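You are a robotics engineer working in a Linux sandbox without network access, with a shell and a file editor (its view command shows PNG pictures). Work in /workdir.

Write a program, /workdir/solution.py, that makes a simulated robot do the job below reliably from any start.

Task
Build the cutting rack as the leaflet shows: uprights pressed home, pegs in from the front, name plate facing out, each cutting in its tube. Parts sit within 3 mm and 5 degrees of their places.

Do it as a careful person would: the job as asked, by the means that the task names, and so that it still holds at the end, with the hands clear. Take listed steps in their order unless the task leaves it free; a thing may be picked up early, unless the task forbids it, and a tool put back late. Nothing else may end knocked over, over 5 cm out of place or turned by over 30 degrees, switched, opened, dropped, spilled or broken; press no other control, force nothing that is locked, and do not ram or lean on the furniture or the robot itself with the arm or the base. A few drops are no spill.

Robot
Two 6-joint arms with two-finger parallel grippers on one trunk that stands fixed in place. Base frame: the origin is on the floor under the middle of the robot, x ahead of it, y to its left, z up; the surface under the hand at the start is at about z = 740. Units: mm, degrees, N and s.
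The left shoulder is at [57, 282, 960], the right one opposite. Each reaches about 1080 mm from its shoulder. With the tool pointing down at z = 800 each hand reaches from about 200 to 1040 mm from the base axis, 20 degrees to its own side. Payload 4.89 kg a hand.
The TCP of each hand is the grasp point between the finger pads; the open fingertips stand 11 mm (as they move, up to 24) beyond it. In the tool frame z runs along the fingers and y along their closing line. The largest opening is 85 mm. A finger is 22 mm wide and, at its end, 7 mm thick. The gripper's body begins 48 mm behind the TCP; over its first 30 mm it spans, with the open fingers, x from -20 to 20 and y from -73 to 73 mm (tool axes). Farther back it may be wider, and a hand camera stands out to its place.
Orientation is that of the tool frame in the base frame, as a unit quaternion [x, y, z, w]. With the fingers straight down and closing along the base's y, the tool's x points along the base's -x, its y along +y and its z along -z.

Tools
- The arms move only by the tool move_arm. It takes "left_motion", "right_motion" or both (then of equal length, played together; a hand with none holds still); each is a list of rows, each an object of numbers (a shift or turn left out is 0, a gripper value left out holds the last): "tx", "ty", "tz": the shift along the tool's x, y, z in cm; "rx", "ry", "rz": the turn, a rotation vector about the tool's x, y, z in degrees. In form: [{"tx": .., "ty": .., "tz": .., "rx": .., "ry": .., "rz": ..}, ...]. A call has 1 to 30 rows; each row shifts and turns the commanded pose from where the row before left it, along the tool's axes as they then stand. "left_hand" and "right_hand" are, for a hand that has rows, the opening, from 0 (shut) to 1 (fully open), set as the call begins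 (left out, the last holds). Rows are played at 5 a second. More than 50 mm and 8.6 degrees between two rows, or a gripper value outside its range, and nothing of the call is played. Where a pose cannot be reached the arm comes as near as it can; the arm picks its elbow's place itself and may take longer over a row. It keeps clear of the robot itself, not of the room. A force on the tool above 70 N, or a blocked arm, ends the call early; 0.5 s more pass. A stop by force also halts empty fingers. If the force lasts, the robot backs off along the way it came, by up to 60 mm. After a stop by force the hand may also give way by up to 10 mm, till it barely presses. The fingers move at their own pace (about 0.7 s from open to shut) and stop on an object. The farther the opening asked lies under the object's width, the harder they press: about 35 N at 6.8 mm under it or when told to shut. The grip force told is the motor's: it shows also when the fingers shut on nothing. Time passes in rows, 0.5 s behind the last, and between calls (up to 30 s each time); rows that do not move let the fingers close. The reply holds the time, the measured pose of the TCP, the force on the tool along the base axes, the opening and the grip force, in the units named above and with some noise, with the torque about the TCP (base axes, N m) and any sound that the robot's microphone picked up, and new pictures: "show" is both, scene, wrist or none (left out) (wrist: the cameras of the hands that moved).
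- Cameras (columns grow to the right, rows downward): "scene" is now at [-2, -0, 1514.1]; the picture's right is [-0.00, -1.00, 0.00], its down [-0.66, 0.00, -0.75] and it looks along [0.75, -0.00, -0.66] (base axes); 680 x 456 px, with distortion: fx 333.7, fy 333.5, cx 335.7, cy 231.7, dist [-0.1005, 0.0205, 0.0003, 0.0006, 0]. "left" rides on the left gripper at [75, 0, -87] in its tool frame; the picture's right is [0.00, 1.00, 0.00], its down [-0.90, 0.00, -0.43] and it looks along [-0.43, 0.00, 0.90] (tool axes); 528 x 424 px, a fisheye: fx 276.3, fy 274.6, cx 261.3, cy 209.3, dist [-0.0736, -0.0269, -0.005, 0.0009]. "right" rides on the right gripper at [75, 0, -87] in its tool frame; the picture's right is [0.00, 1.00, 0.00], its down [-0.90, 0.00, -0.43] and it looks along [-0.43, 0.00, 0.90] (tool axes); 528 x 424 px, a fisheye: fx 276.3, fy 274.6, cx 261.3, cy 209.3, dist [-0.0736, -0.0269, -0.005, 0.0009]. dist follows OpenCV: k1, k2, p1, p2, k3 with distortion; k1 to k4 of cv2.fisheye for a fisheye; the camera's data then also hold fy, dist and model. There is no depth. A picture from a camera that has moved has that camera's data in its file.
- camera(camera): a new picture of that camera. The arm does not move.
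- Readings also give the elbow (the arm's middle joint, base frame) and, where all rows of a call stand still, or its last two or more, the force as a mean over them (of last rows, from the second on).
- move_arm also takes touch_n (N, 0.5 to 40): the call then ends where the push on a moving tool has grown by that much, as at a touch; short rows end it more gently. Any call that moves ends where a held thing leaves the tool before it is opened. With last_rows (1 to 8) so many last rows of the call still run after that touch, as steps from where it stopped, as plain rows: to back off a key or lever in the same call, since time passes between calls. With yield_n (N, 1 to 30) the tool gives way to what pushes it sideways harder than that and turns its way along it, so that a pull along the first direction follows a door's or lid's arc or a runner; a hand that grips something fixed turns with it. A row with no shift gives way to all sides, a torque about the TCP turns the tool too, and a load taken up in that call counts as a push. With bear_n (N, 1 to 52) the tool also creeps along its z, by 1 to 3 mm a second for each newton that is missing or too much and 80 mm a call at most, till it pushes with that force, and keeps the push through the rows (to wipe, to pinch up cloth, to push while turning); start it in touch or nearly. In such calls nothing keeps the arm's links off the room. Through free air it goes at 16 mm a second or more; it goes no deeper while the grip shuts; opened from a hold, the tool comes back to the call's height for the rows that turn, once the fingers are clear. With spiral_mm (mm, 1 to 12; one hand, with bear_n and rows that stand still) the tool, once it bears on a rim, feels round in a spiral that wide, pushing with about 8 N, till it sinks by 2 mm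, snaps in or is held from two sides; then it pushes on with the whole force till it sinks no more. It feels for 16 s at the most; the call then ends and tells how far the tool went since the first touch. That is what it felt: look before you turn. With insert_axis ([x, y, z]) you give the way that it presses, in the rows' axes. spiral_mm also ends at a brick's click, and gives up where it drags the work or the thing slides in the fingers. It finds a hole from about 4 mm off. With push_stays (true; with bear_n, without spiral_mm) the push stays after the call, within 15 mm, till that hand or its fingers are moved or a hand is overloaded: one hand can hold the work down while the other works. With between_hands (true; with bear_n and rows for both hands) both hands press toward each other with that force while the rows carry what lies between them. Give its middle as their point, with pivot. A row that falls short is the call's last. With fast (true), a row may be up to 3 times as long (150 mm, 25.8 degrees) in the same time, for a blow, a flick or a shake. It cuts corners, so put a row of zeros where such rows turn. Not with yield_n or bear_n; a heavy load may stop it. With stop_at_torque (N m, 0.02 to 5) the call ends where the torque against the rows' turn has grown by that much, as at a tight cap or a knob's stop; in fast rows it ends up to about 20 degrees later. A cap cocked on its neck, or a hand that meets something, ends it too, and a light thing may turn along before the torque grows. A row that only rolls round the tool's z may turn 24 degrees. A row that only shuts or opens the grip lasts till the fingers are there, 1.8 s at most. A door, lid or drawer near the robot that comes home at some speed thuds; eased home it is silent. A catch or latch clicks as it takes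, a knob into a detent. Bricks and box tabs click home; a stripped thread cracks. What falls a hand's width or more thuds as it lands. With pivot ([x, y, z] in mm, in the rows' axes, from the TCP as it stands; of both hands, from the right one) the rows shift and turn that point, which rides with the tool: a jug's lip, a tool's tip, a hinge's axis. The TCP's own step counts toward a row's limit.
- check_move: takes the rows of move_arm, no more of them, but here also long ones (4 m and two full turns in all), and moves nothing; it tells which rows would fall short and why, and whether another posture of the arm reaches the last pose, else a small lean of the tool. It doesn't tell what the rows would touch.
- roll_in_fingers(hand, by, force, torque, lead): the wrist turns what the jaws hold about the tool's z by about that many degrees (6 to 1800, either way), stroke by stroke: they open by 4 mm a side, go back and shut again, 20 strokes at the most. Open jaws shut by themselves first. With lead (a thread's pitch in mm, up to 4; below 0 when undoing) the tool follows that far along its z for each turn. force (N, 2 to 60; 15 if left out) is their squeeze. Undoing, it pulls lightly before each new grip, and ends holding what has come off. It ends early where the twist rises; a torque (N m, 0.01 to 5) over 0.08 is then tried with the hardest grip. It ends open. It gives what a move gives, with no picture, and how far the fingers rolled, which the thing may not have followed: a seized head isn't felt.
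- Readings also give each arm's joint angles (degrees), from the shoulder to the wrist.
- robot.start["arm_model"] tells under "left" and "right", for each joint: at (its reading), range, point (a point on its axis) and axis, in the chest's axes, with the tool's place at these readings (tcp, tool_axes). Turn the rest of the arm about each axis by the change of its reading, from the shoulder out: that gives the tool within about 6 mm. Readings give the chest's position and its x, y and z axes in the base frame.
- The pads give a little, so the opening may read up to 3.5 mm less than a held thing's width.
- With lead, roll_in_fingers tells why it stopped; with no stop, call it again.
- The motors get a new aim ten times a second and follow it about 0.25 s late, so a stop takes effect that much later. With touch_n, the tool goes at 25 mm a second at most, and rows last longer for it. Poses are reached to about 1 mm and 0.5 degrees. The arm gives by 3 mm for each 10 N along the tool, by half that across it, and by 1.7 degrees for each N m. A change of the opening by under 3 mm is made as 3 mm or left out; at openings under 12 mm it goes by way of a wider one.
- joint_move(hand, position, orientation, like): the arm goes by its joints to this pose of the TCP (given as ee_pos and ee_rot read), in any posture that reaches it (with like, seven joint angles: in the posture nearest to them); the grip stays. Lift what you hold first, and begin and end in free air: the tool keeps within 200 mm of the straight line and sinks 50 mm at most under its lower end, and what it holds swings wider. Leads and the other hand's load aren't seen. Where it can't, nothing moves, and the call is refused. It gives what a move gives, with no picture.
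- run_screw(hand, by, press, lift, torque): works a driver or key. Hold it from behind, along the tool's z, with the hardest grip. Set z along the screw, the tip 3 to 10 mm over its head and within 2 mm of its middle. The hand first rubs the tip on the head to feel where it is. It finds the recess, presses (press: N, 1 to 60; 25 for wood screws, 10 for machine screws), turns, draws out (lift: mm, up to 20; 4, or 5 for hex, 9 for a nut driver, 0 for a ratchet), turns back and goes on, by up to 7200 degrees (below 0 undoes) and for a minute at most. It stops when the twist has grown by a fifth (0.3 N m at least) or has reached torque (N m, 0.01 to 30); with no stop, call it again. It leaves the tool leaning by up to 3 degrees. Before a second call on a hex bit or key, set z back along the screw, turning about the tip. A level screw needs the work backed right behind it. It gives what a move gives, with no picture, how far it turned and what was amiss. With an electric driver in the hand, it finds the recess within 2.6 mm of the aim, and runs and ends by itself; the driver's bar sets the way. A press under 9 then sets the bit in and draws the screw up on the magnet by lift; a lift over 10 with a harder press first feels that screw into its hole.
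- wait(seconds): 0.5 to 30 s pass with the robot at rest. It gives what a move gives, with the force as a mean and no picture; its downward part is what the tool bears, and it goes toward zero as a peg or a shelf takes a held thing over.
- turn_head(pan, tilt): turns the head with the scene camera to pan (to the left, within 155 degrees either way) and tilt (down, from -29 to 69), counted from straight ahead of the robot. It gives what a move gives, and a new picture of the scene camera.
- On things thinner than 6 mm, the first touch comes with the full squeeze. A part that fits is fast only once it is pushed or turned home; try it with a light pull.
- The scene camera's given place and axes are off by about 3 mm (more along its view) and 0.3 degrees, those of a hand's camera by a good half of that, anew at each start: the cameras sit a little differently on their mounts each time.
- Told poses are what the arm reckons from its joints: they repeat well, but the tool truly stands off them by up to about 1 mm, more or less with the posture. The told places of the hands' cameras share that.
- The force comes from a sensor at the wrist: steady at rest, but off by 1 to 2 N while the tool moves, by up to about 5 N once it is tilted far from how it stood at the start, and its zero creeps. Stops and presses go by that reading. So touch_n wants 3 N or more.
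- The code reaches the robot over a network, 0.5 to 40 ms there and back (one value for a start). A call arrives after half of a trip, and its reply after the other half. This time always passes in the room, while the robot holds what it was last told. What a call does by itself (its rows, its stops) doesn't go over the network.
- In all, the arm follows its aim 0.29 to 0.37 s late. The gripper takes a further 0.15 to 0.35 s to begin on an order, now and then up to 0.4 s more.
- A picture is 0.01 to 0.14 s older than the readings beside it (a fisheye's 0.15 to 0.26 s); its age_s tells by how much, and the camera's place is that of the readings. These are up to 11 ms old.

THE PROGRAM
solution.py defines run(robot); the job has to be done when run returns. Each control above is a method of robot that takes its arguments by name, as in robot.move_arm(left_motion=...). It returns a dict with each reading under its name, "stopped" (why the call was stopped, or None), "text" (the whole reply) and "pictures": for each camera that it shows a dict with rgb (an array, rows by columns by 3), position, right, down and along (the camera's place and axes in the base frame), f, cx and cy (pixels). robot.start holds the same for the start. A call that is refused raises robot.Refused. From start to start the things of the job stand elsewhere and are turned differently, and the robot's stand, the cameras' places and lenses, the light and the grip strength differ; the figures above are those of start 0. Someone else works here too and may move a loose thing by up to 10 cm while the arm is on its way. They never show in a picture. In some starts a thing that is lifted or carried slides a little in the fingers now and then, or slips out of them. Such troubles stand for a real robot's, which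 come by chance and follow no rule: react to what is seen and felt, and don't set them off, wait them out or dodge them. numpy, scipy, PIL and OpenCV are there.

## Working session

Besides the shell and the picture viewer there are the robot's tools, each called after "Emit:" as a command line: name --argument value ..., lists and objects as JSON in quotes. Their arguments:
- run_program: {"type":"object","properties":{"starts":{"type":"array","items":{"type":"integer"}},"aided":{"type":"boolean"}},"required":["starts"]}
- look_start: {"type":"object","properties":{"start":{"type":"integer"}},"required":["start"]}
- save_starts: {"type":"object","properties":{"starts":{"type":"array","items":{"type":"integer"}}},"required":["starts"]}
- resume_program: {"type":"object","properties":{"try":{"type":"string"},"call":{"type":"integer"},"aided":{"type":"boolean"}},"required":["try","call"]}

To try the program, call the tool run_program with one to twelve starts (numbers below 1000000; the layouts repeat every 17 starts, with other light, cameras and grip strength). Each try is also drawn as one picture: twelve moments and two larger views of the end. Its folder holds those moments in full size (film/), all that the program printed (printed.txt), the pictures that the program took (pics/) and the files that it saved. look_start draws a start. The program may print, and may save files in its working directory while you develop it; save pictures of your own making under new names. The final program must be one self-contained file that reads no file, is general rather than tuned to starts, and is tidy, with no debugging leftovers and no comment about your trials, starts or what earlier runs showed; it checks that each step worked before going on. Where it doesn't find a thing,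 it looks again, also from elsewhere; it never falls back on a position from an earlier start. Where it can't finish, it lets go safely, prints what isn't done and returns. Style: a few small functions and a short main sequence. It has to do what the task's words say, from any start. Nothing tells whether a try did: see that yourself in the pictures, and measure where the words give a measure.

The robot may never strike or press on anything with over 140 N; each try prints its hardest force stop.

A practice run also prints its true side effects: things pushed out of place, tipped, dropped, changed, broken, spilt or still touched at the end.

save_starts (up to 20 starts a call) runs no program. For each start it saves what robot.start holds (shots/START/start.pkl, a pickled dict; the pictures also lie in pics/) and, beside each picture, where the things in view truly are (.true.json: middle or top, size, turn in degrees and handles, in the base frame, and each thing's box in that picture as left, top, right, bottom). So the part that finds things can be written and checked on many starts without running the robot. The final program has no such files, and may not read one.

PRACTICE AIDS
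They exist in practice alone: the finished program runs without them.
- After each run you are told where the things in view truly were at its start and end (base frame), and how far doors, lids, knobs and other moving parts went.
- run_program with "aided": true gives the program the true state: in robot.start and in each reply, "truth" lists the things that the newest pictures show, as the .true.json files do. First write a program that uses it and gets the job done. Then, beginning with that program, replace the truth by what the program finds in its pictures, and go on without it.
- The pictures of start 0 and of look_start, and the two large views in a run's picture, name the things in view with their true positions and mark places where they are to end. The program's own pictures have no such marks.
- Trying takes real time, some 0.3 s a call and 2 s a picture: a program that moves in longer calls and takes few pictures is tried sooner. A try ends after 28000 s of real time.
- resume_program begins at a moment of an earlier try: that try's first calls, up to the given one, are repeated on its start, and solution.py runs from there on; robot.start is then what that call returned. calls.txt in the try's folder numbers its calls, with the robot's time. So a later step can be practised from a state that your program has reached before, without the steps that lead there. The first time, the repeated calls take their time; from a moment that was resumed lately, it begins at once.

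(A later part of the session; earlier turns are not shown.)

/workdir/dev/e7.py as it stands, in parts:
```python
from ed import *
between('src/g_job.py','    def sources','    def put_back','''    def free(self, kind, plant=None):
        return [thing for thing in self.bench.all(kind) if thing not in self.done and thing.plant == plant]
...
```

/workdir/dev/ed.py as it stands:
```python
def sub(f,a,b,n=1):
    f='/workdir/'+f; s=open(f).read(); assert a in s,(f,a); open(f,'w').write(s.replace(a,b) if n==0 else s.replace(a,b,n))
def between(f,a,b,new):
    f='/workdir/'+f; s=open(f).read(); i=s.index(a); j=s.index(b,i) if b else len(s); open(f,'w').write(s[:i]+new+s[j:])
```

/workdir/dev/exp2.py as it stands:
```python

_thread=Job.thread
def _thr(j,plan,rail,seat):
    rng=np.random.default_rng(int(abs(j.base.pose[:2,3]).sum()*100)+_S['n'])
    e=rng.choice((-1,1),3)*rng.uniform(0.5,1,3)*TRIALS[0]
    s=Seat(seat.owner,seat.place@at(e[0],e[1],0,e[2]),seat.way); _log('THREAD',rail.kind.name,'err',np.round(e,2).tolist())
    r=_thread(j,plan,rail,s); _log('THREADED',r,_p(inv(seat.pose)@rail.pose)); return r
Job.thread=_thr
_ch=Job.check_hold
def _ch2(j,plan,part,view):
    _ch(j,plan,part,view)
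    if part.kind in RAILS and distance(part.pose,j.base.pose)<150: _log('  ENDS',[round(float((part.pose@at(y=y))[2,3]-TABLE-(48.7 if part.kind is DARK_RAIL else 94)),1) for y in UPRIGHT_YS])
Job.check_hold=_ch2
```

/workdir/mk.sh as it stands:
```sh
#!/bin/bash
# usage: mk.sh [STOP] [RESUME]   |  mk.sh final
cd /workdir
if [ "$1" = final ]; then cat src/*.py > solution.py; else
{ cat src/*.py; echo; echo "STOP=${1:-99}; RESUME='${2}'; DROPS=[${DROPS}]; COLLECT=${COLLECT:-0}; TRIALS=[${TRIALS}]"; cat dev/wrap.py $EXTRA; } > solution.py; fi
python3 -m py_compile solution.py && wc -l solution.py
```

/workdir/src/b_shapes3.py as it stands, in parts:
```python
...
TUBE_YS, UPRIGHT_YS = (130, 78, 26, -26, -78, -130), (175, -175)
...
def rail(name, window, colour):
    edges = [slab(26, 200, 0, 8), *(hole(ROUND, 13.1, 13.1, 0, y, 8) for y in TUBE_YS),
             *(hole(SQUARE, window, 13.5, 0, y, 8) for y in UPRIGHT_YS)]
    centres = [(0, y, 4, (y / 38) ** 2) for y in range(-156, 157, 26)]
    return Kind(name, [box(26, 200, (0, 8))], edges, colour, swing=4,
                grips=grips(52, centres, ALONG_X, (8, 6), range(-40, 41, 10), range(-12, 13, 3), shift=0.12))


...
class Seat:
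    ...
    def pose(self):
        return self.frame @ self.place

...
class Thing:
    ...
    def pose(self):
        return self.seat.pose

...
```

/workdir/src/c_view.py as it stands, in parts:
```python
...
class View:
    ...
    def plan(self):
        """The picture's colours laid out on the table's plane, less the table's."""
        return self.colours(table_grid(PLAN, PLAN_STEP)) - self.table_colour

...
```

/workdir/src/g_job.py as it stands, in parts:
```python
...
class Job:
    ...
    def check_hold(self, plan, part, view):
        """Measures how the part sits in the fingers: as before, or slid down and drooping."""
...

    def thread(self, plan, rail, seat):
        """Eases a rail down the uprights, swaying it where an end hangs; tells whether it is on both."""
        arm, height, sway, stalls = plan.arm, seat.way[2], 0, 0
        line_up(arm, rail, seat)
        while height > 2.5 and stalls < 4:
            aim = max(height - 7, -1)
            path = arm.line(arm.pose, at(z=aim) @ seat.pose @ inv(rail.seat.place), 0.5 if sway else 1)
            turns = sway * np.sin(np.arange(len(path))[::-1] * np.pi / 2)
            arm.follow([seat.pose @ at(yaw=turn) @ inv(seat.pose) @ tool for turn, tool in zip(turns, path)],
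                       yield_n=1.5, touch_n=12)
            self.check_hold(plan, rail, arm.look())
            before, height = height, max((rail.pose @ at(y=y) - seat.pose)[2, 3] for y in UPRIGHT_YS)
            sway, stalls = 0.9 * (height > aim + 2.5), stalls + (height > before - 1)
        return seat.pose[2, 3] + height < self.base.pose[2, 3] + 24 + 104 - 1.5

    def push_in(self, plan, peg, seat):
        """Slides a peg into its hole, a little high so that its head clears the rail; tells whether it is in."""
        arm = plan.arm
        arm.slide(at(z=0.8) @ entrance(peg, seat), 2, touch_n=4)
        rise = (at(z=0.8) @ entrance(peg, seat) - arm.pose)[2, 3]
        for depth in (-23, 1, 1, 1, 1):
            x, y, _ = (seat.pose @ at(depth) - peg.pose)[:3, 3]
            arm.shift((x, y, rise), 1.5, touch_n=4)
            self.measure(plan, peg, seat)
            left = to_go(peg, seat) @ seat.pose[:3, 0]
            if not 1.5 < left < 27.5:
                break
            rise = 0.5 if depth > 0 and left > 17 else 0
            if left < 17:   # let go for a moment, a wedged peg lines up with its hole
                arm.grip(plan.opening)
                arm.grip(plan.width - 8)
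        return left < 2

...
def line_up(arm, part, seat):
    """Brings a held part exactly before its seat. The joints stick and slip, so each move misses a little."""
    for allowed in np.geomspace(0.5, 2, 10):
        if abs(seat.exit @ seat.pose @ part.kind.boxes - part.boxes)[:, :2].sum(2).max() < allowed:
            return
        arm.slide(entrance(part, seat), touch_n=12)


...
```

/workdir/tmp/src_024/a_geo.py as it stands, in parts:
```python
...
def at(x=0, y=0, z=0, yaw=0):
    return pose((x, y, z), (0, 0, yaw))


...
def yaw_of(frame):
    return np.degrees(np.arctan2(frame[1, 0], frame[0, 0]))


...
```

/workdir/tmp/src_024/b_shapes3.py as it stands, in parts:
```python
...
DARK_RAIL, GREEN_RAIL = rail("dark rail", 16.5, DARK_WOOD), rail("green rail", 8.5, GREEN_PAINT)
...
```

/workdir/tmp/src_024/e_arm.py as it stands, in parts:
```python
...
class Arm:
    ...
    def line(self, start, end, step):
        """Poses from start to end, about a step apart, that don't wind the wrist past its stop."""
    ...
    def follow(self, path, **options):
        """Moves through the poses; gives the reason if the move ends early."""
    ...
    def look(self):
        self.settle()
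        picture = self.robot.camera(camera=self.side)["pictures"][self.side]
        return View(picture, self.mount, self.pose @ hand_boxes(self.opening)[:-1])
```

Emit:
run_program --starts '[128,115,112,121,130,119]'

```text
start 128: the program ran to its end; ended at 307 s after 202 calls; force stops 0; side effects: none; picture: runs/035_start128/film.png
truly, at the start (base frame, mm): rack base middle [796.0, 43.0, 756.0], turned -95.0 degrees; locking peg middle [710.0, 388.0, 749.0], turned -85.0 degrees; locking peg middle [679.0, 439.0, 749.0], turned -95.0 degrees; dark rail middle [685.0, 50.0, 756.0], turned -90.0 degrees; green rail middle [954.0, 10.0, 756.0], turned -96.0 degrees; rooting tube middle [666.0, 305.0, 808.0], turned -86.0 degrees; pothos cutting middle [854.0, -323.0, 812.0], turned -90.0 degrees; rooting tube middle [721.0, 308.0, 808.0], turned -86.0 degrees; inch plant cutting middle [884.0, 455.0, 812.0], turned -99.0 degrees; rooting tube middle [775.0, 312.0, 808.0], turned -86.0 degrees; coleus cutting middle [765.0, 474.0, 812.0], turned -99.0 degrees; rooting tube middle [642.0, -215.0, 808.0], turned -88.0 degrees; pothos cutting middle [974.0, -324.0, 812.0], turned -90.0 degrees; rooting tube middle [697.0, -213.0, 808.0], turned -88.0 degrees; inch plant cutting middle [825.0, 465.0, 812.0], turned -99.0 degrees; rooting tube middle [752.0, -211.0, 808.0], turned -88.0 degrees
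truly, at the end (base frame, mm): rack base middle [796.0, 46.0, 756.0], turned -95.0 degrees; locking peg middle [710.0, 388.0, 749.0], turned -85.0 degrees; locking peg middle [679.0, 439.0, 749.0], turned -95.0 degrees; dark rail middle [801.0, 45.0, 826.0], turned -95.0 degrees; green rail middle [954.0, 10.0, 756.0], turned -96.0 degrees; rooting tube middle [666.0, 305.0, 808.0], turned -86.0 degrees; pothos cutting middle [854.0, -323.0, 812.0], turned -90.0 degrees; rooting tube middle [721.0, 308.0, 808.0], turned -86.0 degrees; inch plant cutting middle [884.0, 455.0, 812.0], turned -99.0 degrees; rooting tube middle [775.0, 312.0, 808.0], turned -86.0 degrees; coleus cutting middle [765.0, 474.0, 812.0], turned -99.0 degrees; rooting tube middle [642.0, -215.0, 808.0], turned -88.0 degrees; pothos cutting middle [974.0, -324.0, 812.0], turned -90.0 degrees; rooting tube middle [697.0, -213.0, 808.0], turned -88.0 degrees; inch plant cutting middle [825.0, 465.0, 812.0], turned -99.0 degrees; rooting tube middle [752.0, -211.0, 808.0], turned -88.0 degrees
The dark rail is not seen in its place; trying again
Giving up: there is no way to grip the dark rail. Not in place: 1 x dark rail, 1 x green rail, 2 x peg, 1 x name plate, 6 x tube, 6 x cutting

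start 115: the program ran to its end; ended at 354 s after 232 calls; force stops 0; side effects: none; picture: runs/035_start115/film.png
truly, at the start (base frame, mm): rack base middle [835.0, 8.0, 756.0], turned -93.0 degrees; locking peg middle [725.0, 343.0, 749.0], turned -103.0 degrees; locking peg middle [739.0, 433.0, 749.0], turned -83.0 degrees; dark rail middle [734.0, 11.0, 756.0], turned -88.0 degrees; green rail middle [978.0, -16.0, 756.0], turned -88.0 degrees; rooting tube middle [730.0, 265.0, 808.0], turned -90.0 degrees; pothos cutting middle [880.0, -361.0, 812.0], turned -105.0 degrees; rooting tube middle [785.0, 265.0, 808.0], turned -90.0 degrees; inch plant cutting middle [975.0, 417.0, 812.0], turned -66.0 degrees; rooting tube middle [840.0, 265.0, 808.0], turned -90.0 degrees; coleus cutting middle [865.0, 369.0, 812.0], turned -66.0 degrees; rooting tube middle [728.0, -271.0, 808.0], turned -89.0 degrees; pothos cutting middle [996.0, -392.0, 812.0], turned -105.0 degrees; rooting tube middle [783.0, -270.0, 808.0], turned -89.0 degrees; inch plant cutting middle [920.0, 393.0, 812.0], turned -66.0 degrees; rooting tube middle [837.0, -268.0, 808.0], turned -89.0 degrees
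truly, at the end (base frame, mm): rack base middle [835.0, 8.0, 756.0], turned -93.0 degrees; locking peg middle [725.0, 343.0, 749.0], turned -103.0 degrees; locking peg middle [739.0, 433.0, 749.0], turned -83.0 degrees; dark rail middle [840.0, 8.0, 793.0], turned -93.0 degrees; green rail middle [840.0, 8.0, 838.0], turned -93.0 degrees; rooting tube middle [730.0, 265.0, 808.0], turned -90.0 degrees; pothos cutting middle [880.0, -361.0, 812.0], turned -105.0 degrees; rooting tube middle [785.0, 265.0, 808.0], turned -90.0 degrees; inch plant cutting middle [975.0, 417.0, 812.0], turned -66.0 degrees; rooting tube middle [840.0, 265.0, 808.0], turned -90.0 degrees; coleus cutting middle [865.0, 369.0, 812.0], turned -66.0 degrees; rooting tube middle [728.0, -271.0, 808.0], turned -89.0 degrees; pothos cutting middle [996.0, -392.0, 812.0], turned -105.0 degrees; rooting tube middle [783.0, -270.0, 808.0], turned -89.0 degrees; inch plant cutting middle [920.0, 393.0, 812.0], turned -66.0 degrees; rooting tube middle [837.0, -268.0, 808.0], turned -89.0 degrees

start 112: the program ran to its end; ended at 370 s after 246 calls; force stops 0; side effects: none; picture: runs/035_start112/film.png
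truly, at the start (base frame, mm): rack base middle [854.0, 4.0, 756.0], turned -98.0 degrees; locking peg middle [810.0, 408.0, 749.0], turned -101.0 degrees; locking peg middle [707.0, 336.0, 749.0], turned -55.0 degrees; dark rail middle [720.0, 6.0, 756.0], turned -92.0 degrees; green rail middle [979.0, 16.0, 756.0], turned -89.0 degrees; rooting tube middle [730.0, 265.0, 808.0], turned -90.0 degrees; pothos cutting middle [822.0, -411.0, 812.0], turned -77.0 degrees; rooting tube middle [785.0, 265.0, 808.0], turned -90.0 degrees; inch plant cutting middle [1031.0, 381.0, 812.0], turned -79.0 degrees; rooting tube middle [840.0, 265.0, 808.0], turned -90.0 degrees; coleus cutting middle [913.0, 359.0, 812.0], turned -79.0 degrees; rooting tube middle [777.0, -255.0, 808.0], turned -96.0 degrees; pothos cutting middle [939.0, -385.0, 812.0], turned -77.0 degrees; rooting tube middle [832.0, -260.0, 808.0], turned -96.0 degrees; inch plant cutting middle [972.0, 370.0, 812.0], turned -79.0 degrees; rooting tube middle [886.0, -266.0, 808.0], turned -96.0 degrees
truly, at the end (base frame, mm): rack base middle [854.0, 4.0, 756.0], turned -98.0 degrees; locking peg middle [810.0, 408.0, 749.0], turned -101.0 degrees; locking peg middle [707.0, 336.0, 749.0], turned -55.0 degrees; dark rail middle [859.0, 3.0, 793.0], turned -98.0 degrees; green rail middle [859.0, 3.0, 838.0], turned -98.0 degrees; rooting tube middle [730.0, 265.0, 808.0], turned -90.0 degrees; rooting tube middle [785.0, 265.0, 808.0], turned -90.0 degrees; inch plant cutting middle [1031.0, 381.0, 812.0], turned -79.0 degrees; rooting tube middle [840.0, 265.0, 808.0], turned -90.0 degrees; coleus cutting middle [913.0, 359.0, 812.0], turned -79.0 degrees; rooting tube middle [777.0, -255.0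, 808.0], turned -96.0 degrees; pothos cutting middle [939.0, -385.0, 812.0], turned -77.0 degrees; rooting tube middle [832.0, -260.0, 808.0], turned -96.0 degrees; inch plant cutting middle [972.0, 370.0, 812.0], turned -79.0 degrees; rooting tube middle [886.0, -266.0, 808.0], turned -96.0 degrees; coleus cutting middle [880.0, -398.0, 812.0], turned -77.0 degrees

start 121: the program ran to its end; ended at 370 s after 229 calls; force stops 0; side effects: none; picture: runs/035_start121/film.png
truly, at the start (base frame, mm): rack base middle [852.0, 7.0, 756.0], turned -83.0 degrees; locking peg middle [698.0, 351.0, 749.0], turned -116.0 degrees; locking peg middle [806.0, 466.0, 749.0], turned -60.0 degrees; dark rail middle [728.0, 12.0, 756.0], turned -95.0 degrees; green rail middle [992.0, -19.0, 756.0], turned -89.0 degrees; rooting tube middle [708.0, 264.0, 808.0], turned -90.0 degrees; pothos cutting middle [809.0, -419.0, 812.0], turned -83.0 degrees; rooting tube middle [763.0, 264.0, 808.0], turned -90.0 degrees; inch plant cutting middle [979.0, 358.0, 812.0], turned -92.0 degrees; rooting tube middle [818.0, 264.0, 808.0], turned -90.0 degrees; coleus cutting middle [859.0, 362.0, 812.0], turned -92.0 degrees; rooting tube middle [716.0, -268.0, 808.0], turned -92.0 degrees; pothos cutting middle [929.0, -404.0, 812.0], turned -83.0 degrees; rooting tube middle [771.0, -270.0, 808.0], turned -92.0 degrees; inch plant cutting middle [919.0, 360.0, 812.0], turned -92.0 degrees; rooting tube middle [826.0, -272.0, 808.0], turned -92.0 degrees
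truly, at the end (base frame, mm): rack base middle [853.0, 7.0, 756.0], turned -83.0 degrees; locking peg middle [698.0, 351.0, 749.0], turned -116.0 degrees; locking peg middle [806.0, 466.0, 749.0], turned -60.0 degrees; dark rail middle [857.0, 7.0, 793.0], turned -83.0 degrees; green rail middle [857.0, 8.0, 838.0], turned -83.0 degrees; rooting tube middle [708.0, 264.0, 808.0], turned -90.0 degrees; pothos cutting middle [809.0, -419.0, 812.0], turned -83.0 degrees; rooting tube middle [763.0, 264.0, 808.0], turned -90.0 degrees; inch plant cutting middle [979.0, 358.0, 812.0], turned -92.0 degrees; rooting tube middle [818.0, 264.0, 808.0], turned -90.0 degrees; coleus cutting middle [859.0, 362.0, 812.0], turned -92.0 degrees; rooting tube middle [716.0, -268.0, 808.0], turned -92.0 degrees; pothos cutting middle [929.0, -404.0, 812.0], turned -83.0 degrees; rooting tube middle [771.0, -270.0, 808.0], turned -92.0 degrees; inch plant cutting middle [919.0, 360.0, 812.0], turned -92.0 degrees; rooting tube middle [826.0, -272.0, 808.0], turned -92.0 degrees

start 130: the program ran to its end; ended at 351 s after 240 calls; force stops 0; side effects: none; picture: runs/035_start130/film.png
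truly, at the start (base frame, mm): rack base middle [845.0, -63.0, 756.0], turned -90.0 degrees; locking peg middle [709.0, 277.0, 749.0], turned -89.0 degrees; locking peg middle [738.0, 367.0, 749.0], turned 2.0 degrees; dark rail middle [741.0, -50.0, 756.0], turned -90.0 degrees; green rail middle [1012.0, -62.0, 756.0], turned -92.0 degrees; rooting tube middle [737.0, 206.0, 808.0], turned -88.0 degrees; pothos cutting middle [832.0, -463.0, 812.0], turned -81.0 degrees; rooting tube middle [792.0, 208.0, 808.0], turned -88.0 degrees; inch plant cutting middle [936.0, 336.0, 812.0], turned -98.0 degrees; rooting tube middle [847.0, 209.0, 808.0], turned -88.0 degrees; coleus cutting middle [817.0, 353.0, 812.0], turned -98.0 degrees; rooting tube middle [731.0, -316.0, 808.0], turned -90.0 degrees; pothos cutting middle [951.0, -445.0, 812.0], turned -81.0 degrees; rooting tube middle [786.0, -316.0, 808.0], turned -90.0 degrees; inch plant cutting middle [877.0, 344.0, 812.0], turned -98.0 degrees; rooting tube middle [841.0, -316.0, 808.0], turned -90.0 degrees
truly, at the end (base frame, mm): rack base middle [845.0, -64.0, 756.0], turned -90.0 degrees; locking peg middle [709.0, 277.0, 749.0], turned -89.0 degrees; locking peg middle [738.0, 367.0, 749.0], turned 2.0 degrees; dark rail middle [850.0, -64.0, 793.0], turned -90.0 degrees; green rail middle [851.0, -64.0, 838.0], turned -90.0 degrees; rooting tube middle [737.0, 206.0, 808.0], turned -88.0 degrees; pothos cutting middle [832.0, -463.0, 812.0], turned -81.0 degrees; rooting tube middle [792.0, 208.0, 808.0], turned -88.0 degrees; inch plant cutting middle [936.0, 336.0, 812.0], turned -98.0 degrees; rooting tube middle [847.0, 209.0, 808.0], turned -88.0 degrees; coleus cutting middle [817.0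, 353.0, 812.0], turned -98.0 degrees; rooting tube middle [731.0, -316.0, 808.0], turned -90.0 degrees; pothos cutting middle [951.0, -445.0, 812.0], turned -81.0 degrees; rooting tube middle [786.0, -316.0, 808.0], turned -90.0 degrees; inch plant cutting middle [877.0, 344.0, 812.0], turned -98.0 degrees; rooting tube middle [841.0, -316.0, 808.0], turned -90.0 degrees

start 119: the program ran to its end; ended at 550 s after 331 calls; force stops 0; side effects: none; picture: runs/035_start119/film.png
truly, at the start (base frame, mm): rack base middle [846.0, 56.0, 756.0], turned -93.0 degrees; locking peg middle [785.0, 388.0, 749.0], turned -108.0 degrees; locking peg middle [818.0, 463.0, 749.0], turned -63.0 degrees; dark rail middle [720.0, 54.0, 756.0], turned -93.0 degrees; green rail middle [988.0, 46.0, 756.0], turned -90.0 degrees; rooting tube middle [752.0, 315.0, 808.0], turned -90.0 degrees; pothos cutting middle [818.0, -329.0, 812.0], turned -107.0 degrees; rooting tube middle [807.0, 315.0, 808.0], turned -90.0 degrees; inch plant cutting middle [1016.0, 458.0, 812.0], turned -85.0 degrees; rooting tube middle [862.0, 316.0, 808.0], turned -90.0 degrees; coleus cutting middle [897.0, 447.0, 812.0], turned -85.0 degrees; rooting tube middle [745.0, -208.0, 808.0], turned -94.0 degrees; pothos cutting middle [933.0, -364.0, 812.0], turned -107.0 degrees; rooting tube middle [800.0, -212.0, 808.0], turned -94.0 degrees; inch plant cutting middle [956.0, 452.0, 812.0], turned -85.0 degrees; rooting tube middle [854.0, -216.0, 808.0], turned -94.0 degrees
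truly, at the end (base frame, mm): rack base middle [845.0, 56.0, 756.0], turned -92.0 degrees; locking peg middle [785.0, 388.0, 749.0], turned -108.0 degrees; locking peg middle [818.0, 463.0, 749.0], turned -63.0 degrees; dark rail middle [850.0, 56.0, 793.0], turned -92.0 degrees; green rail middle [850.0, 56.0, 850.0], turned -92.0 degrees; rooting tube middle [752.0, 315.0, 808.0], turned -90.0 degrees; pothos cutting middle [818.0, -329.0, 812.0], turned -107.0 degrees; rooting tube middle [807.0, 315.0, 808.0], turned -90.0 degrees; inch plant cutting middle [1016.0, 458.0, 812.0], turned -85.0 degrees; rooting tube middle [862.0, 316.0, 808.0], turned -90.0 degrees; coleus cutting middle [897.0, 447.0, 812.0], turned -85.0 degrees; rooting tube middle [744.0, -208.0, 808.0], turned -94.0 degrees; pothos cutting middle [933.0, -364.0, 812.0], turned -107.0 degrees; rooting tube middle [799.0, -212.0, 808.0], turned -94.0 degrees; inch plant cutting middle [956.0, 452.0, 812.0], turned -85.0 degrees; rooting tube middle [854.0, -216.0, 808.0], turned -94.0 degrees
The green rail is not seen in its place; trying again
Giving up: there is no way to grip the green rail. Not in place: 1 x green rail, 2 x peg, 1 x name plate, 6 x tube, 6 x cutting
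```

```bash
cd /workdir; cat > dev/t24.py <<'EOF'
import sys,glob,re
for f in sorted(glob.glob(f'/workdir/runs/{sys.argv[1]}*/log.txt')):
    print('##',f.split('/')[-2]); on=0; out=''
    for l in open(f):
        if 'THREAD ' in l: on=1; out=l.split('THREAD ')[1].strip()+':'
        elif 'THREADED' in l: on=0; print(out,l.split('THREADED')[1].strip())
        elif on and 'ENDS' in l: out+=' %.0f/%.0f'%tuple(eval(l.split('ENDS')[1]))
        elif 'TROUBLE' in l: print(out if on else '',l.strip()[:100]); on=0
EOF
python3 dev/t24.py 035
```

```text
## 035_start112
dark rail err [0.66, -0.59, 0.2]: 83/84 77/77 70/72 66/64 62/58 55/54 48/50 41/43 33/39 32/34 25/31 21/27 18/24 14/20 12/17 7/14 5/9 2/4 1/1 True 0.3 -0.5 0.9 / 0.08 0.37 0.09
green rail err [0.51, -0.99, 0.39]: 39/38 32/32 24/27 19/20 14/14 5/8 2/1 True 0.4 -1.0 1.8 / 0.20 0.03 0.11
## 035_start115
dark rail err [0.64, -0.87, -0.35]: 83/84 76/78 71/69 66/64 57/59 51/52 46/44 39/40 33/31 26/27 20/20 14/11 12/4 4/5 1/1 True 0.2 -0.4 1.2 / -0.03 0.05 -0.16
green rail err [-0.67, -0.77, 0.35]: 39/38 32/31 33/22 32/21 32/21 32/21 True -0.5 0.2 26.4 / 1.81 -0.08 0.09
## 035_start119
dark rail err [0.57, 0.67, -0.29]: 86/82 80/78 73/73 66/66 59/60 52/52 45/45 39/38 33/31 27/26 18/20 14/11 12/4 5/3 -0/3 0/2 True 0.2 0.5 1.1 / -0.34 -0.13 -0.14
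green rail err [-0.62, -1.0, 0.24]: 39/38 32/32 28/22 23/16 23/6 22/8 22/4 22/4 True -1.3 -0.8 12.6 / 2.93 0.07 0.39
 [241|356] TROUBLE in place : the green rail is not seen in its place
## 035_start121
dark rail err [0.76, -0.55, -0.25]: 84/83 77/77 70/70 63/63 56/56 48/48 42/41 36/33 31/29 29/21 28/16 28/14 28/14 28/14 True 1.4 -0.7 21.0 / 2.34 -0.05 -0.19
green rail err [-0.51, 0.55, -0.3]: 38/38 33/32 19/26 20/20 12/15 1/9 2/3 1/0 True -0.4 0.5 0.5 / 0.07 -0.03 -0.11
## 035_start128
dark rail err [-0.64, 0.73, 0.26]: 83/83 76/76 69/70 63/62 58/57 50/52 45/45 31/44 34/42 34/40 26/44 26/44 26/43 True -0.4 1.9 34.3 / -2.73 0.15 0.14
 [184|285] TROUBLE in place : the dark rail is not seen in its place
## 035_start130
dark rail err [-0.96, -0.65, -0.28]: 82/83 76/77 71/68 64/64 57/57 50/50 43/43 34/38 30/31 21/28 16/23 17/18 12/12 2/11 2/5 2/0 True -0.4 -0.5 1.0 / 0.22 -0.25 -0.02
green rail err [0.6, -0.62, 0.33]: 38/38 32/32 23/25 16/18 6/11 4/4 2/0 True 0.3 -0.5 1.1 / 0.20 -0.04 0.13
```

```bash
cd /workdir/dev; python3 - <<'EOF'
from ed import *
G='src/g_job.py'
between(G,'    def thread(self, plan, rail, seat):','    def push_in(self','''    def thread(self, plan, rail, seat):
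        """Eases a rail down the uprights, giving way to them; tells whether it is on both.

        Where an end hangs on a step, the rail is levelled and swayed. Where it binds below the
        steps, it is left to slide the rest, since pushing on would wedge it.
        """
        arm, hangs = plan.arm, 0
        line_up(arm, rail, seat)
        for _ in range(45):
            low, high = sorted((rail.pose @ at(y=y) - seat.pose)[2, 3] for y in UPRIGHT_YS)
            askew, guided = high - low > 4.5, high < GUIDED_BELOW[rail.kind]
            hangs += askew
            if high < 2.5 or askew and (guided or hangs > 8):
                break
            middle = at(*rail.pose[:2, 3], seat.pose[2, 3] + high - (1 if askew else 4), yaw_of(rail.pose))
            path = arm.line(arm.pose, middle @ inv(rail.seat.place), 0.4 if hangs else 1)
            turns = (0.9 if hangs and not guided else 0) * np.sin(np.arange(len(path))[::-1] * np.pi / 2)
            arm.follow([middle @ at(yaw=turn) @ inv(middle) @ tool for turn, tool in zip(turns, path)],
                       yield_n=1.5, touch_n=12)
            self.check_hold(plan, rail, arm.look())
        return high < GUIDED_BELOW[rail.kind] + 3

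''')
sub(G,'''KIT = {''','''GUIDED_BELOW = {DARK_RAIL: 41, GREEN_RAIL: 29}   # the height over its seat where a rail is past the last step
KIT = {''')
EOF
cd ..; EXTRA=dev/exp2.py TRIALS="(1.0,1.0,0.4)" ./mk.sh 4
```

```text
1331 solution.py
```

Emit:
run_program --starts '[128,115,121,119]'

```text
start 128: the program ran to its end; ended at 375 s after 284 calls; force stops 0; side effects: none; picture: runs/036_start128/film.png
truly, at the start (base frame, mm): rack base middle [796.0, 43.0, 756.0], turned -95.0 degrees; locking peg middle [710.0, 388.0, 749.0], turned -85.0 degrees; locking peg middle [679.0, 439.0, 749.0], turned -95.0 degrees; dark rail middle [685.0, 50.0, 756.0], turned -90.0 degrees; green rail middle [954.0, 10.0, 756.0], turned -96.0 degrees; rooting tube middle [666.0, 305.0, 808.0], turned -86.0 degrees; pothos cutting middle [854.0, -323.0, 812.0], turned -90.0 degrees; rooting tube middle [721.0, 308.0, 808.0], turned -86.0 degrees; inch plant cutting middle [884.0, 455.0, 812.0], turned -99.0 degrees; rooting tube middle [775.0, 312.0, 808.0], turned -86.0 degrees; coleus cutting middle [765.0, 474.0, 812.0], turned -99.0 degrees; rooting tube middle [642.0, -215.0, 808.0], turned -88.0 degrees; pothos cutting middle [974.0, -324.0, 812.0], turned -90.0 degrees; rooting tube middle [697.0, -213.0, 808.0], turned -88.0 degrees; inch plant cutting middle [825.0, 465.0, 812.0], turned -99.0 degrees; rooting tube middle [752.0, -211.0, 808.0], turned -88.0 degrees
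truly, at the end (base frame, mm): rack base middle [796.0, 43.0, 756.0], turned -95.0 degrees; locking peg middle [710.0, 388.0, 749.0], turned -85.0 degrees; locking peg middle [679.0, 439.0, 749.0], turned -95.0 degrees; dark rail middle [801.0, 43.0, 793.0], turned -95.0 degrees; green rail middle [801.0, 43.0, 838.0], turned -95.0 degrees; rooting tube middle [666.0, 305.0, 808.0], turned -86.0 degrees; pothos cutting middle [854.0, -323.0, 812.0], turned -90.0 degrees; rooting tube middle [721.0, 308.0, 808.0], turned -86.0 degrees; inch plant cutting middle [884.0, 455.0, 812.0], turned -99.0 degrees; rooting tube middle [775.0, 312.0, 808.0], turned -86.0 degrees; coleus cutting middle [765.0, 474.0, 812.0], turned -99.0 degrees; rooting tube middle [642.0, -215.0, 808.0], turned -88.0 degrees; pothos cutting middle [974.0, -324.0, 812.0], turned -90.0 degrees; rooting tube middle [697.0, -213.0, 808.0], turned -88.0 degrees; inch plant cutting middle [825.0, 465.0, 812.0], turned -99.0 degrees; rooting tube middle [752.0, -211.0, 808.0], turned -88.0 degrees

start 115: the program ran to its end; ended at 367 s after 269 calls; force stops 0; side effects: none; picture: runs/036_start115/film.png
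truly, at the start (base frame, mm): rack base middle [835.0, 8.0, 756.0], turned -93.0 degrees; locking peg middle [725.0, 343.0, 749.0], turned -103.0 degrees; locking peg middle [739.0, 433.0, 749.0], turned -83.0 degrees; dark rail middle [734.0, 11.0, 756.0], turned -88.0 degrees; green rail middle [978.0, -16.0, 756.0], turned -88.0 degrees; rooting tube middle [730.0, 265.0, 808.0], turned -90.0 degrees; pothos cutting middle [880.0, -361.0, 812.0], turned -105.0 degrees; rooting tube middle [785.0, 265.0, 808.0], turned -90.0 degrees; inch plant cutting middle [975.0, 417.0, 812.0], turned -66.0 degrees; rooting tube middle [840.0, 265.0, 808.0], turned -90.0 degrees; coleus cutting middle [865.0, 369.0, 812.0], turned -66.0 degrees; rooting tube middle [728.0, -271.0, 808.0], turned -89.0 degrees; pothos cutting middle [996.0, -392.0, 812.0], turned -105.0 degrees; rooting tube middle [783.0, -270.0, 808.0], turned -89.0 degrees; inch plant cutting middle [920.0, 393.0, 812.0], turned -66.0 degrees; rooting tube middle [837.0, -268.0, 808.0], turned -89.0 degrees
truly, at the end (base frame, mm): rack base middle [835.0, 8.0, 756.0], turned -93.0 degrees; locking peg middle [725.0, 343.0, 749.0], turned -103.0 degrees; locking peg middle [739.0, 433.0, 749.0], turned -83.0 degrees; dark rail middle [840.0, 8.0, 793.0], turned -93.0 degrees; green rail middle [840.0, 8.0, 838.0], turned -93.0 degrees; rooting tube middle [730.0, 265.0, 808.0], turned -90.0 degrees; pothos cutting middle [880.0, -361.0, 812.0], turned -105.0 degrees; rooting tube middle [785.0, 265.0, 808.0], turned -90.0 degrees; inch plant cutting middle [975.0, 417.0, 812.0], turned -66.0 degrees; rooting tube middle [840.0, 265.0, 808.0], turned -90.0 degrees; coleus cutting middle [865.0,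 369.0, 812.0], turned -66.0 degrees; rooting tube middle [727.0, -271.0, 808.0], turned -89.0 degrees; pothos cutting middle [996.0, -392.0, 812.0], turned -105.0 degrees; rooting tube middle [782.0, -270.0, 808.0], turned -89.0 degrees; inch plant cutting middle [920.0, 393.0, 812.0], turned -66.0 degrees; rooting tube middle [837.0, -268.0, 808.0], turned -89.0 degrees

start 121: the program ran to its end; ended at 385 s after 264 calls; force stops 0; side effects: none; picture: runs/036_start121/film.png
truly, at the start (base frame, mm): rack base middle [852.0, 7.0, 756.0], turned -83.0 degrees; locking peg middle [698.0, 351.0, 749.0], turned -116.0 degrees; locking peg middle [806.0, 466.0, 749.0], turned -60.0 degrees; dark rail middle [728.0, 12.0, 756.0], turned -95.0 degrees; green rail middle [992.0, -19.0, 756.0], turned -89.0 degrees; rooting tube middle [708.0, 264.0, 808.0], turned -90.0 degrees; pothos cutting middle [809.0, -419.0, 812.0], turned -83.0 degrees; rooting tube middle [763.0, 264.0, 808.0], turned -90.0 degrees; inch plant cutting middle [979.0, 358.0, 812.0], turned -92.0 degrees; rooting tube middle [818.0, 264.0, 808.0], turned -90.0 degrees; coleus cutting middle [859.0, 362.0, 812.0], turned -92.0 degrees; rooting tube middle [716.0, -268.0, 808.0], turned -92.0 degrees; pothos cutting middle [929.0, -404.0, 812.0], turned -83.0 degrees; rooting tube middle [771.0, -270.0, 808.0], turned -92.0 degrees; inch plant cutting middle [919.0, 360.0, 812.0], turned -92.0 degrees; rooting tube middle [826.0, -272.0, 808.0], turned -92.0 degrees
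truly, at the end (base frame, mm): rack base middle [852.0, 7.0, 756.0], turned -83.0 degrees; locking peg middle [698.0, 351.0, 749.0], turned -116.0 degrees; locking peg middle [806.0, 466.0, 749.0], turned -60.0 degrees; dark rail middle [857.0, 8.0, 793.0], turned -83.0 degrees; green rail middle [857.0, 8.0, 838.0], turned -83.0 degrees; rooting tube middle [708.0, 264.0, 808.0], turned -90.0 degrees; rooting tube middle [763.0, 264.0, 808.0], turned -90.0 degrees; inch plant cutting middle [979.0, 358.0, 812.0], turned -92.0 degrees; rooting tube middle [818.0, 264.0, 808.0], turned -90.0 degrees; coleus cutting middle [859.0, 362.0, 812.0], turned -92.0 degrees; rooting tube middle [716.0, -268.0, 808.0], turned -92.0 degrees; pothos cutting middle [929.0, -404.0, 812.0], turned -83.0 degrees; rooting tube middle [771.0, -270.0, 808.0], turned -92.0 degrees; inch plant cutting middle [919.0, 360.0, 812.0], turned -92.0 degrees; rooting tube middle [826.0, -272.0, 808.0], turned -92.0 degrees; name plate middle [700.0, -397.0, 767.0], turned -84.0 degrees

start 119: the program ran to its end; ended at 364 s after 280 calls; force stops 0; side effects: none; picture: runs/036_start119/film.png
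truly, at the start (base frame, mm): rack base middle [846.0, 56.0, 756.0], turned -93.0 degrees; locking peg middle [785.0, 388.0, 749.0], turned -108.0 degrees; locking peg middle [818.0, 463.0, 749.0], turned -63.0 degrees; dark rail middle [720.0, 54.0, 756.0], turned -93.0 degrees; green rail middle [988.0, 46.0, 756.0], turned -90.0 degrees; rooting tube middle [752.0, 315.0, 808.0], turned -90.0 degrees; pothos cutting middle [818.0, -329.0, 812.0], turned -107.0 degrees; rooting tube middle [807.0, 315.0, 808.0], turned -90.0 degrees; inch plant cutting middle [1016.0, 458.0, 812.0], turned -85.0 degrees; rooting tube middle [862.0, 316.0, 808.0], turned -90.0 degrees; coleus cutting middle [897.0, 447.0, 812.0], turned -85.0 degrees; rooting tube middle [745.0, -208.0, 808.0], turned -94.0 degrees; pothos cutting middle [933.0, -364.0, 812.0], turned -107.0 degrees; rooting tube middle [800.0, -212.0, 808.0], turned -94.0 degrees; inch plant cutting middle [956.0, 452.0, 812.0], turned -85.0 degrees; rooting tube middle [854.0, -216.0, 808.0], turned -94.0 degrees
truly, at the end (base frame, mm): rack base middle [846.0, 56.0, 756.0], turned -93.0 degrees; locking peg middle [785.0, 388.0, 749.0], turned -108.0 degrees; locking peg middle [818.0, 463.0, 749.0], turned -63.0 degrees; dark rail middle [851.0, 56.0, 793.0], turned -93.0 degrees; green rail middle [851.0, 56.0, 838.0], turned -93.0 degrees; rooting tube middle [752.0, 315.0, 808.0], turned -90.0 degrees; pothos cutting middle [818.0, -329.0, 812.0], turned -107.0 degrees; rooting tube middle [807.0, 315.0, 808.0], turned -90.0 degrees; inch plant cutting middle [1016.0, 458.0, 812.0], turned -85.0 degrees; rooting tube middle [862.0, 316.0, 808.0], turned -90.0 degrees; coleus cutting middle [897.0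, 447.0, 812.0], turned -85.0 degrees; rooting tube middle [745.0, -208.0, 808.0], turned -94.0 degrees; pothos cutting middle [933.0, -364.0, 812.0], turned -107.0 degrees; rooting tube middle [799.0, -212.0, 808.0], turned -94.0 degrees; inch plant cutting middle [956.0, 452.0, 812.0], turned -85.0 degrees; rooting tube middle [854.0, -216.0, 808.0], turned -94.0 degrees
```

```bash
cd /workdir; python3 dev/t24.py 036
```

```text
## 036_start115
dark rail err [0.99, 0.83, 0.36]: 85/85 81/82 78/78 76/77 73/72 68/68 65/65 60/60 56/56 52/53 48/49 46/45 42/43 38/38 34/34 30/30 28/26 23/23 20/20 14/17 12/14 10/10 8/6 4/3 0/1 True 0.2 -0.0 0.8 / -0.14 0.17 0.11
green rail err [0.7, 0.68, 0.32]: 41/42 38/37 34/34 31/31 25/28 24/24 19/21 10/20 True 0.7 -0.0 15.2 / -1.65 -0.11 -0.09
## 036_start119
dark rail err [0.93, 0.8, -0.36]: 86/86 81/82 78/79 74/75 71/71 68/66 63/64 62/60 56/58 53/55 52/50 48/46 44/46 40/42 36/39 36/35 32/33 29/29 25/26 21/21 17/18 15/13 10/11 7/7 3/4 1/0 True 0.4 -0.3 0.6 / 0.09 0.20 -0.03
green rail err [0.8, 0.7, -0.27]: 42/41 38/38 34/33 31/32 28/28 23/22 20/18 16/15 12/13 8/9 6/3 2/2 True 0.4 0.4 2.2 / -0.07 -0.00 -0.03
## 036_start121
dark rail err [-0.63, -0.81, -0.37]: 86/86 83/82 78/80 76/76 72/72 68/69 64/64 60/61 56/56 53/53 49/49 44/45 37/46 43/43 38/44 41/42 39/39 33/38 True -0.1 -0.6 35.5 / -0.74 0.04 -0.10
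green rail err [0.68, 0.52, -0.27]: 43/41 39/39 33/35 30/32 29/27 27/25 22/23 18/19 17/15 12/13 11/9 6/7 4/3 2/0 True -0.2 0.4 1.1 / 0.23 -0.03 -0.13
## 036_start128
dark rail err [0.83, 0.7, 0.38]: 86/86 82/83 78/79 74/76 73/71 68/70 66/65 61/63 60/59 57/55 52/54 48/50 48/46 43/44 40/39 35/36 33/33 30/29 26/26 22/21 19/18 14/15 11/11 7/6 4/4 3/-1 2/1 True 0.7 0.4 1.0 / 0.15 -0.17 0.20
green rail err [-0.99, -0.62, 0.36]: 43/41 39/38 36/35 32/32 30/28 26/26 22/21 19/18 16/14 11/12 8/8 4/4 1/0 True -0.8 -1.1 0.9 / 0.14 0.18 -0.02
```

```bash
cd /workdir/dev; export OMP_NUM_THREADS=1 OPENBLAS_NUM_THREADS=1; cat t22.py; cat lib.py; python3 t22.py 028; ls /workdir/runs/02[678]*/drop*.pkl | wc -l
```

```text
from lib import *
# drop overview: top-down mosaic of the first view of each drop
ims=[]
for f in sorted(sum((glob.glob(f'/workdir/runs/{a}*/drop*.pkl') for a in sys.argv[1:]),[])):
    j,kind,T,ids,n=ul(f); v=lv(f'{os.path.dirname(f)}/v{ids[int(os.environ.get("V",0))]}.pkl')
    im=np.ascontiguousarray(v.lens['rgb'][::-1,::-1]); g=(im/255.)**0.7*255; im=cv2.resize(g.astype(np.uint8),None,fx=.72,fy=.72,interpolation=cv2.INTER_AREA)
    cv2.putText(im,f.split('/')[-2][9:]+f[-9:-4],(5,15),0,.5,(255,255,0),1); ims.append(im)
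while len(ims)%4: ims.append(0*ims[0])
from PIL import Image
Image.fromarray(np.vstack([np.hstack(ims[i:i+4]) for i in range(0,len(ims),4)])).save('/workdir/tmp/a.png')
import sys,glob,pickle,os
sys.path.insert(0,'/workdir/dev')
import view as V
from view import load,save,big,stack
SRC=''.join(open(f).read() for f in sorted(glob.glob('/workdir/src/*.py')))
exec(compile(SRC,'src','exec'))
np.set_printoptions(precision=2,suppress=True,linewidth=170)
def toolpose(c,h):
    T=np.eye(4); T[:3,:3]=Rotation.from_quat(c['read'][h+'_ee_rot']).as_matrix(); T[:3,3]=c['read'][h+'_ee_pos']; return T
def overlay(view,edges,k=3,im=None,col=(0,255,255)):
    if im is None: im=cv2.resize(view.lens['rgb'],None,fx=k,fy=k,interpolation=cv2.INTER_CUBIC)
    for p in view.project(edges[:,0]): cv2.circle(im,tuple(np.round((p+.5)*k-.5).astype(int)),1,col,-1)
    return im
def crop(im,view,P,k,w,h=None,flip=True):
    h=h or w; u,v=(view.project(np.array(P,float))*k).astype(int); im=np.pad(im,((1500,1500),(1500,1500),(0,0)))[v+1500-h:v+1500+h,u+1500-w:u+1500+w]
    return im[::-1,::-1] if flip else im
def fitdims(model,n,x0,sig,rs=(4,3,2,1.5,1.5)):
    """model(p,i)->view,edges(world),boxes; generic dimension fit"""
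    x0=np.array(x0,float); sig=np.array(sig,float); x=np.zeros(len(x0))
    for reach in rs:
        A=[];m=[];s=[]
        for i in range(n):
            v,E,B=model(x0+x*sig,i); idx=np.concatenate([E,np.arange(len(E))[:,None,None]*np.ones((1,1,3))],1)
            sight=unit(v.eye-E[:,0]); f=np.einsum("nij,nj->ni",E[:,2:],sight); sm=(E[:,2]*E[:,3]).sum(1)>.9
            k=np.where(sm,f.prod(1)<0,f.max(1)>.15)&v.shows(E[:,0],grown(B,-1.5))
            if k.sum()==0: continue
            px=v.project(E[k,0]); al=unit(v.project(E[k,0]+.1*E[k,1])-px); ac=al[:,::-1]*(-1,1)
            off=np.linspace(-reach-1.5,reach+1.5,61); mi,st=nearest_edges(off,contrast_across(v,px,al,ac,off,.6),reach)
            J=[]
            for d in np.eye(len(x))*1e-4:
                v2,E2,_=model(x0+(x+d)*sig,i)
                if len(E2)!=len(E): v2,E2,_=model(x0+(x-d)*sig,i); sg=-1
                else: sg=1
                J.append(sg*((v2.project(E2[k,0])-px)*ac).sum(1)*1e4)
            A.append(np.transpose(J)); m.append(mi); s.append(st)
        A=np.concatenate(A);m=np.concatenate(m);s=np.concatenate(s)
        for _ in range(6):
            w=s**2/(1+(m/(reach/3.5))**2)**2*3
            st=np.linalg.solve(A.T*w@A+np.eye(len(x)),A.T@(w*m)-x); x+=st; m=m-A@st
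    print('support',np.mean((abs(m)<.8)&(s>.3)).round(2),len(m))
    return x0+x*sig
def lv(p):
    d=load(p); d['lens']['rgb']=cv2.imdecode(d['lens']['rgb'],1); v=View(d['lens'],np.eye(4),d['hands']); v.pose=d['pose']; return v
KINDS={k.name:k for k in list(globals().values()) if isinstance(k,Kind)}
KINDS['rest']=REST
class Un(pickle.Unpickler):
    def persistent_load(s,i): return KINDS[i[1]] if i[0]=='kind' else globals()[i[1]] if i[0]=='class' else None
def ul(p): return Un(open(p,'rb')).load()
def top(v,area,k=1.0,z=740):
    x,y=np.meshgrid(np.arange(area[1][0],area[0][0],-1/k),np.arange(area[1][1],area[0][1],-1/k),indexing='ij')
    return v.sample(v.project(np.dstack([x,y,0*x+z]))).clip(0,255).astype(np.uint8)
29
```

View /workdir/tmp/a.png

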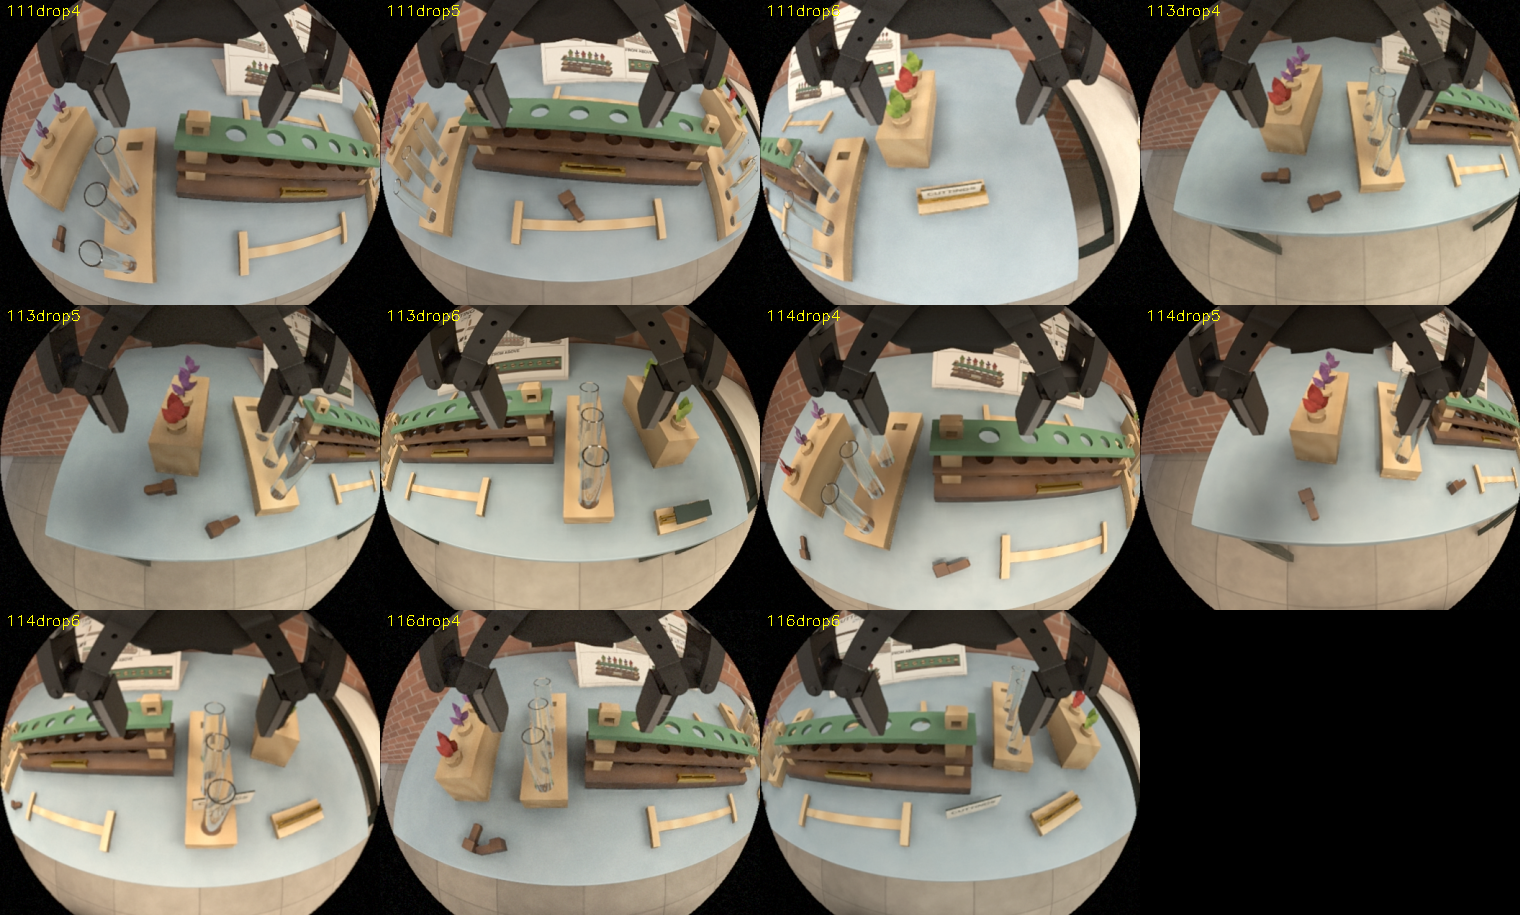

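```bash
cd /workdir; for f in runs/0*/log.txt; do r=$(basename $(dirname $f)); case $r in 026*|027*|028*|032*|033*|034*) continue;; esac; if grep -q 'left the tool' $f; then n=$(grep -n -m1 'left the tool' $f | cut -d: -f1); echo "$r steps=$(grep -c '=== STEP' $f) | $(head -$n $f | grep '=== STEP' | tail -1 | cut -d= -f4 | cut -c1-22) | $(head -$n $f | grep 'PICK\|PLACE' | tail -1 | awk '{print $2}') | $(sed -n ${n}p $f | cut -c1-40) $(sed -n ${n}p $f | grep -o 'thud' | head -1) | $(tail -n +$n $f | grep -m1 'RECOVERED' | cut -c1-70)"; fi; done; echo; for f in runs/0*/log.txt; do echo $(grep -c '=== STEP' $f); done | sort -n | uniq -c | tr '\n' ';'
```

```text
013_start0 steps=5 |  STEP 13 cutting (resu | PICK | [373|637]   !! stopped in row 3 (right h  | 
014_start0 steps=0 |  |  | [399|670]   !! stopped in row 1 (right h  | 
018_start3 steps=5 |  STEP 4 peg (resume ca | PICK | [185|319]   !! stopped in row 8 (left ha  | 
021_start8 steps=19 |  STEP 3 green rail (re | PICK | [142|242]   !! stopped in row 8 (right h  | [152|254] RECOVERED None 973.0 -10.4 752.0 / 0.00 0.00 5.17
024_start17 steps=4 |  STEP 3 green rail (re | PLACE | [151|271]   !! stopped in row 19 (left h  | 
024_start18 steps=19 |  STEP 4 peg (resume ca | PLACE | [178|325]   !! stopped in row 26 (left h thud | [188|351] RECOVERED None 738.0 36.0 740.0 / 0.00 0.00 -19.09
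024_start19 steps=19 |  STEP 17 cutting (resu | PICK | [567|961]   !! stopped in row 1 (right h  | 
024_start31 steps=7 |  STEP 5 peg (resume ca | PLACE | [207|336]   !! stopped in row 6 (left ha thud | [220|358] RECOVERED None 589.7 470.6 740.0 / 0.00 0.00 14.90
031_start128 steps=4 |  STEP 3 green rail (re | PLACE | [190|318]   !! stopped in row 9 (right h  | 
031_start135 steps=7 |  STEP 2 dark rail (res | PLACE | [131|229]   !! stopped in row 7 (right h thud | [139|241] RECOVERED None 619.8 -50.4 752.0 / 0.00 0.00 -4.61

      7 0;      4 1;      1 2;      9 3;      6 4;     16 5;      1 6;      9 7;      4 8;      1 9;      1 16;     23 19;
```

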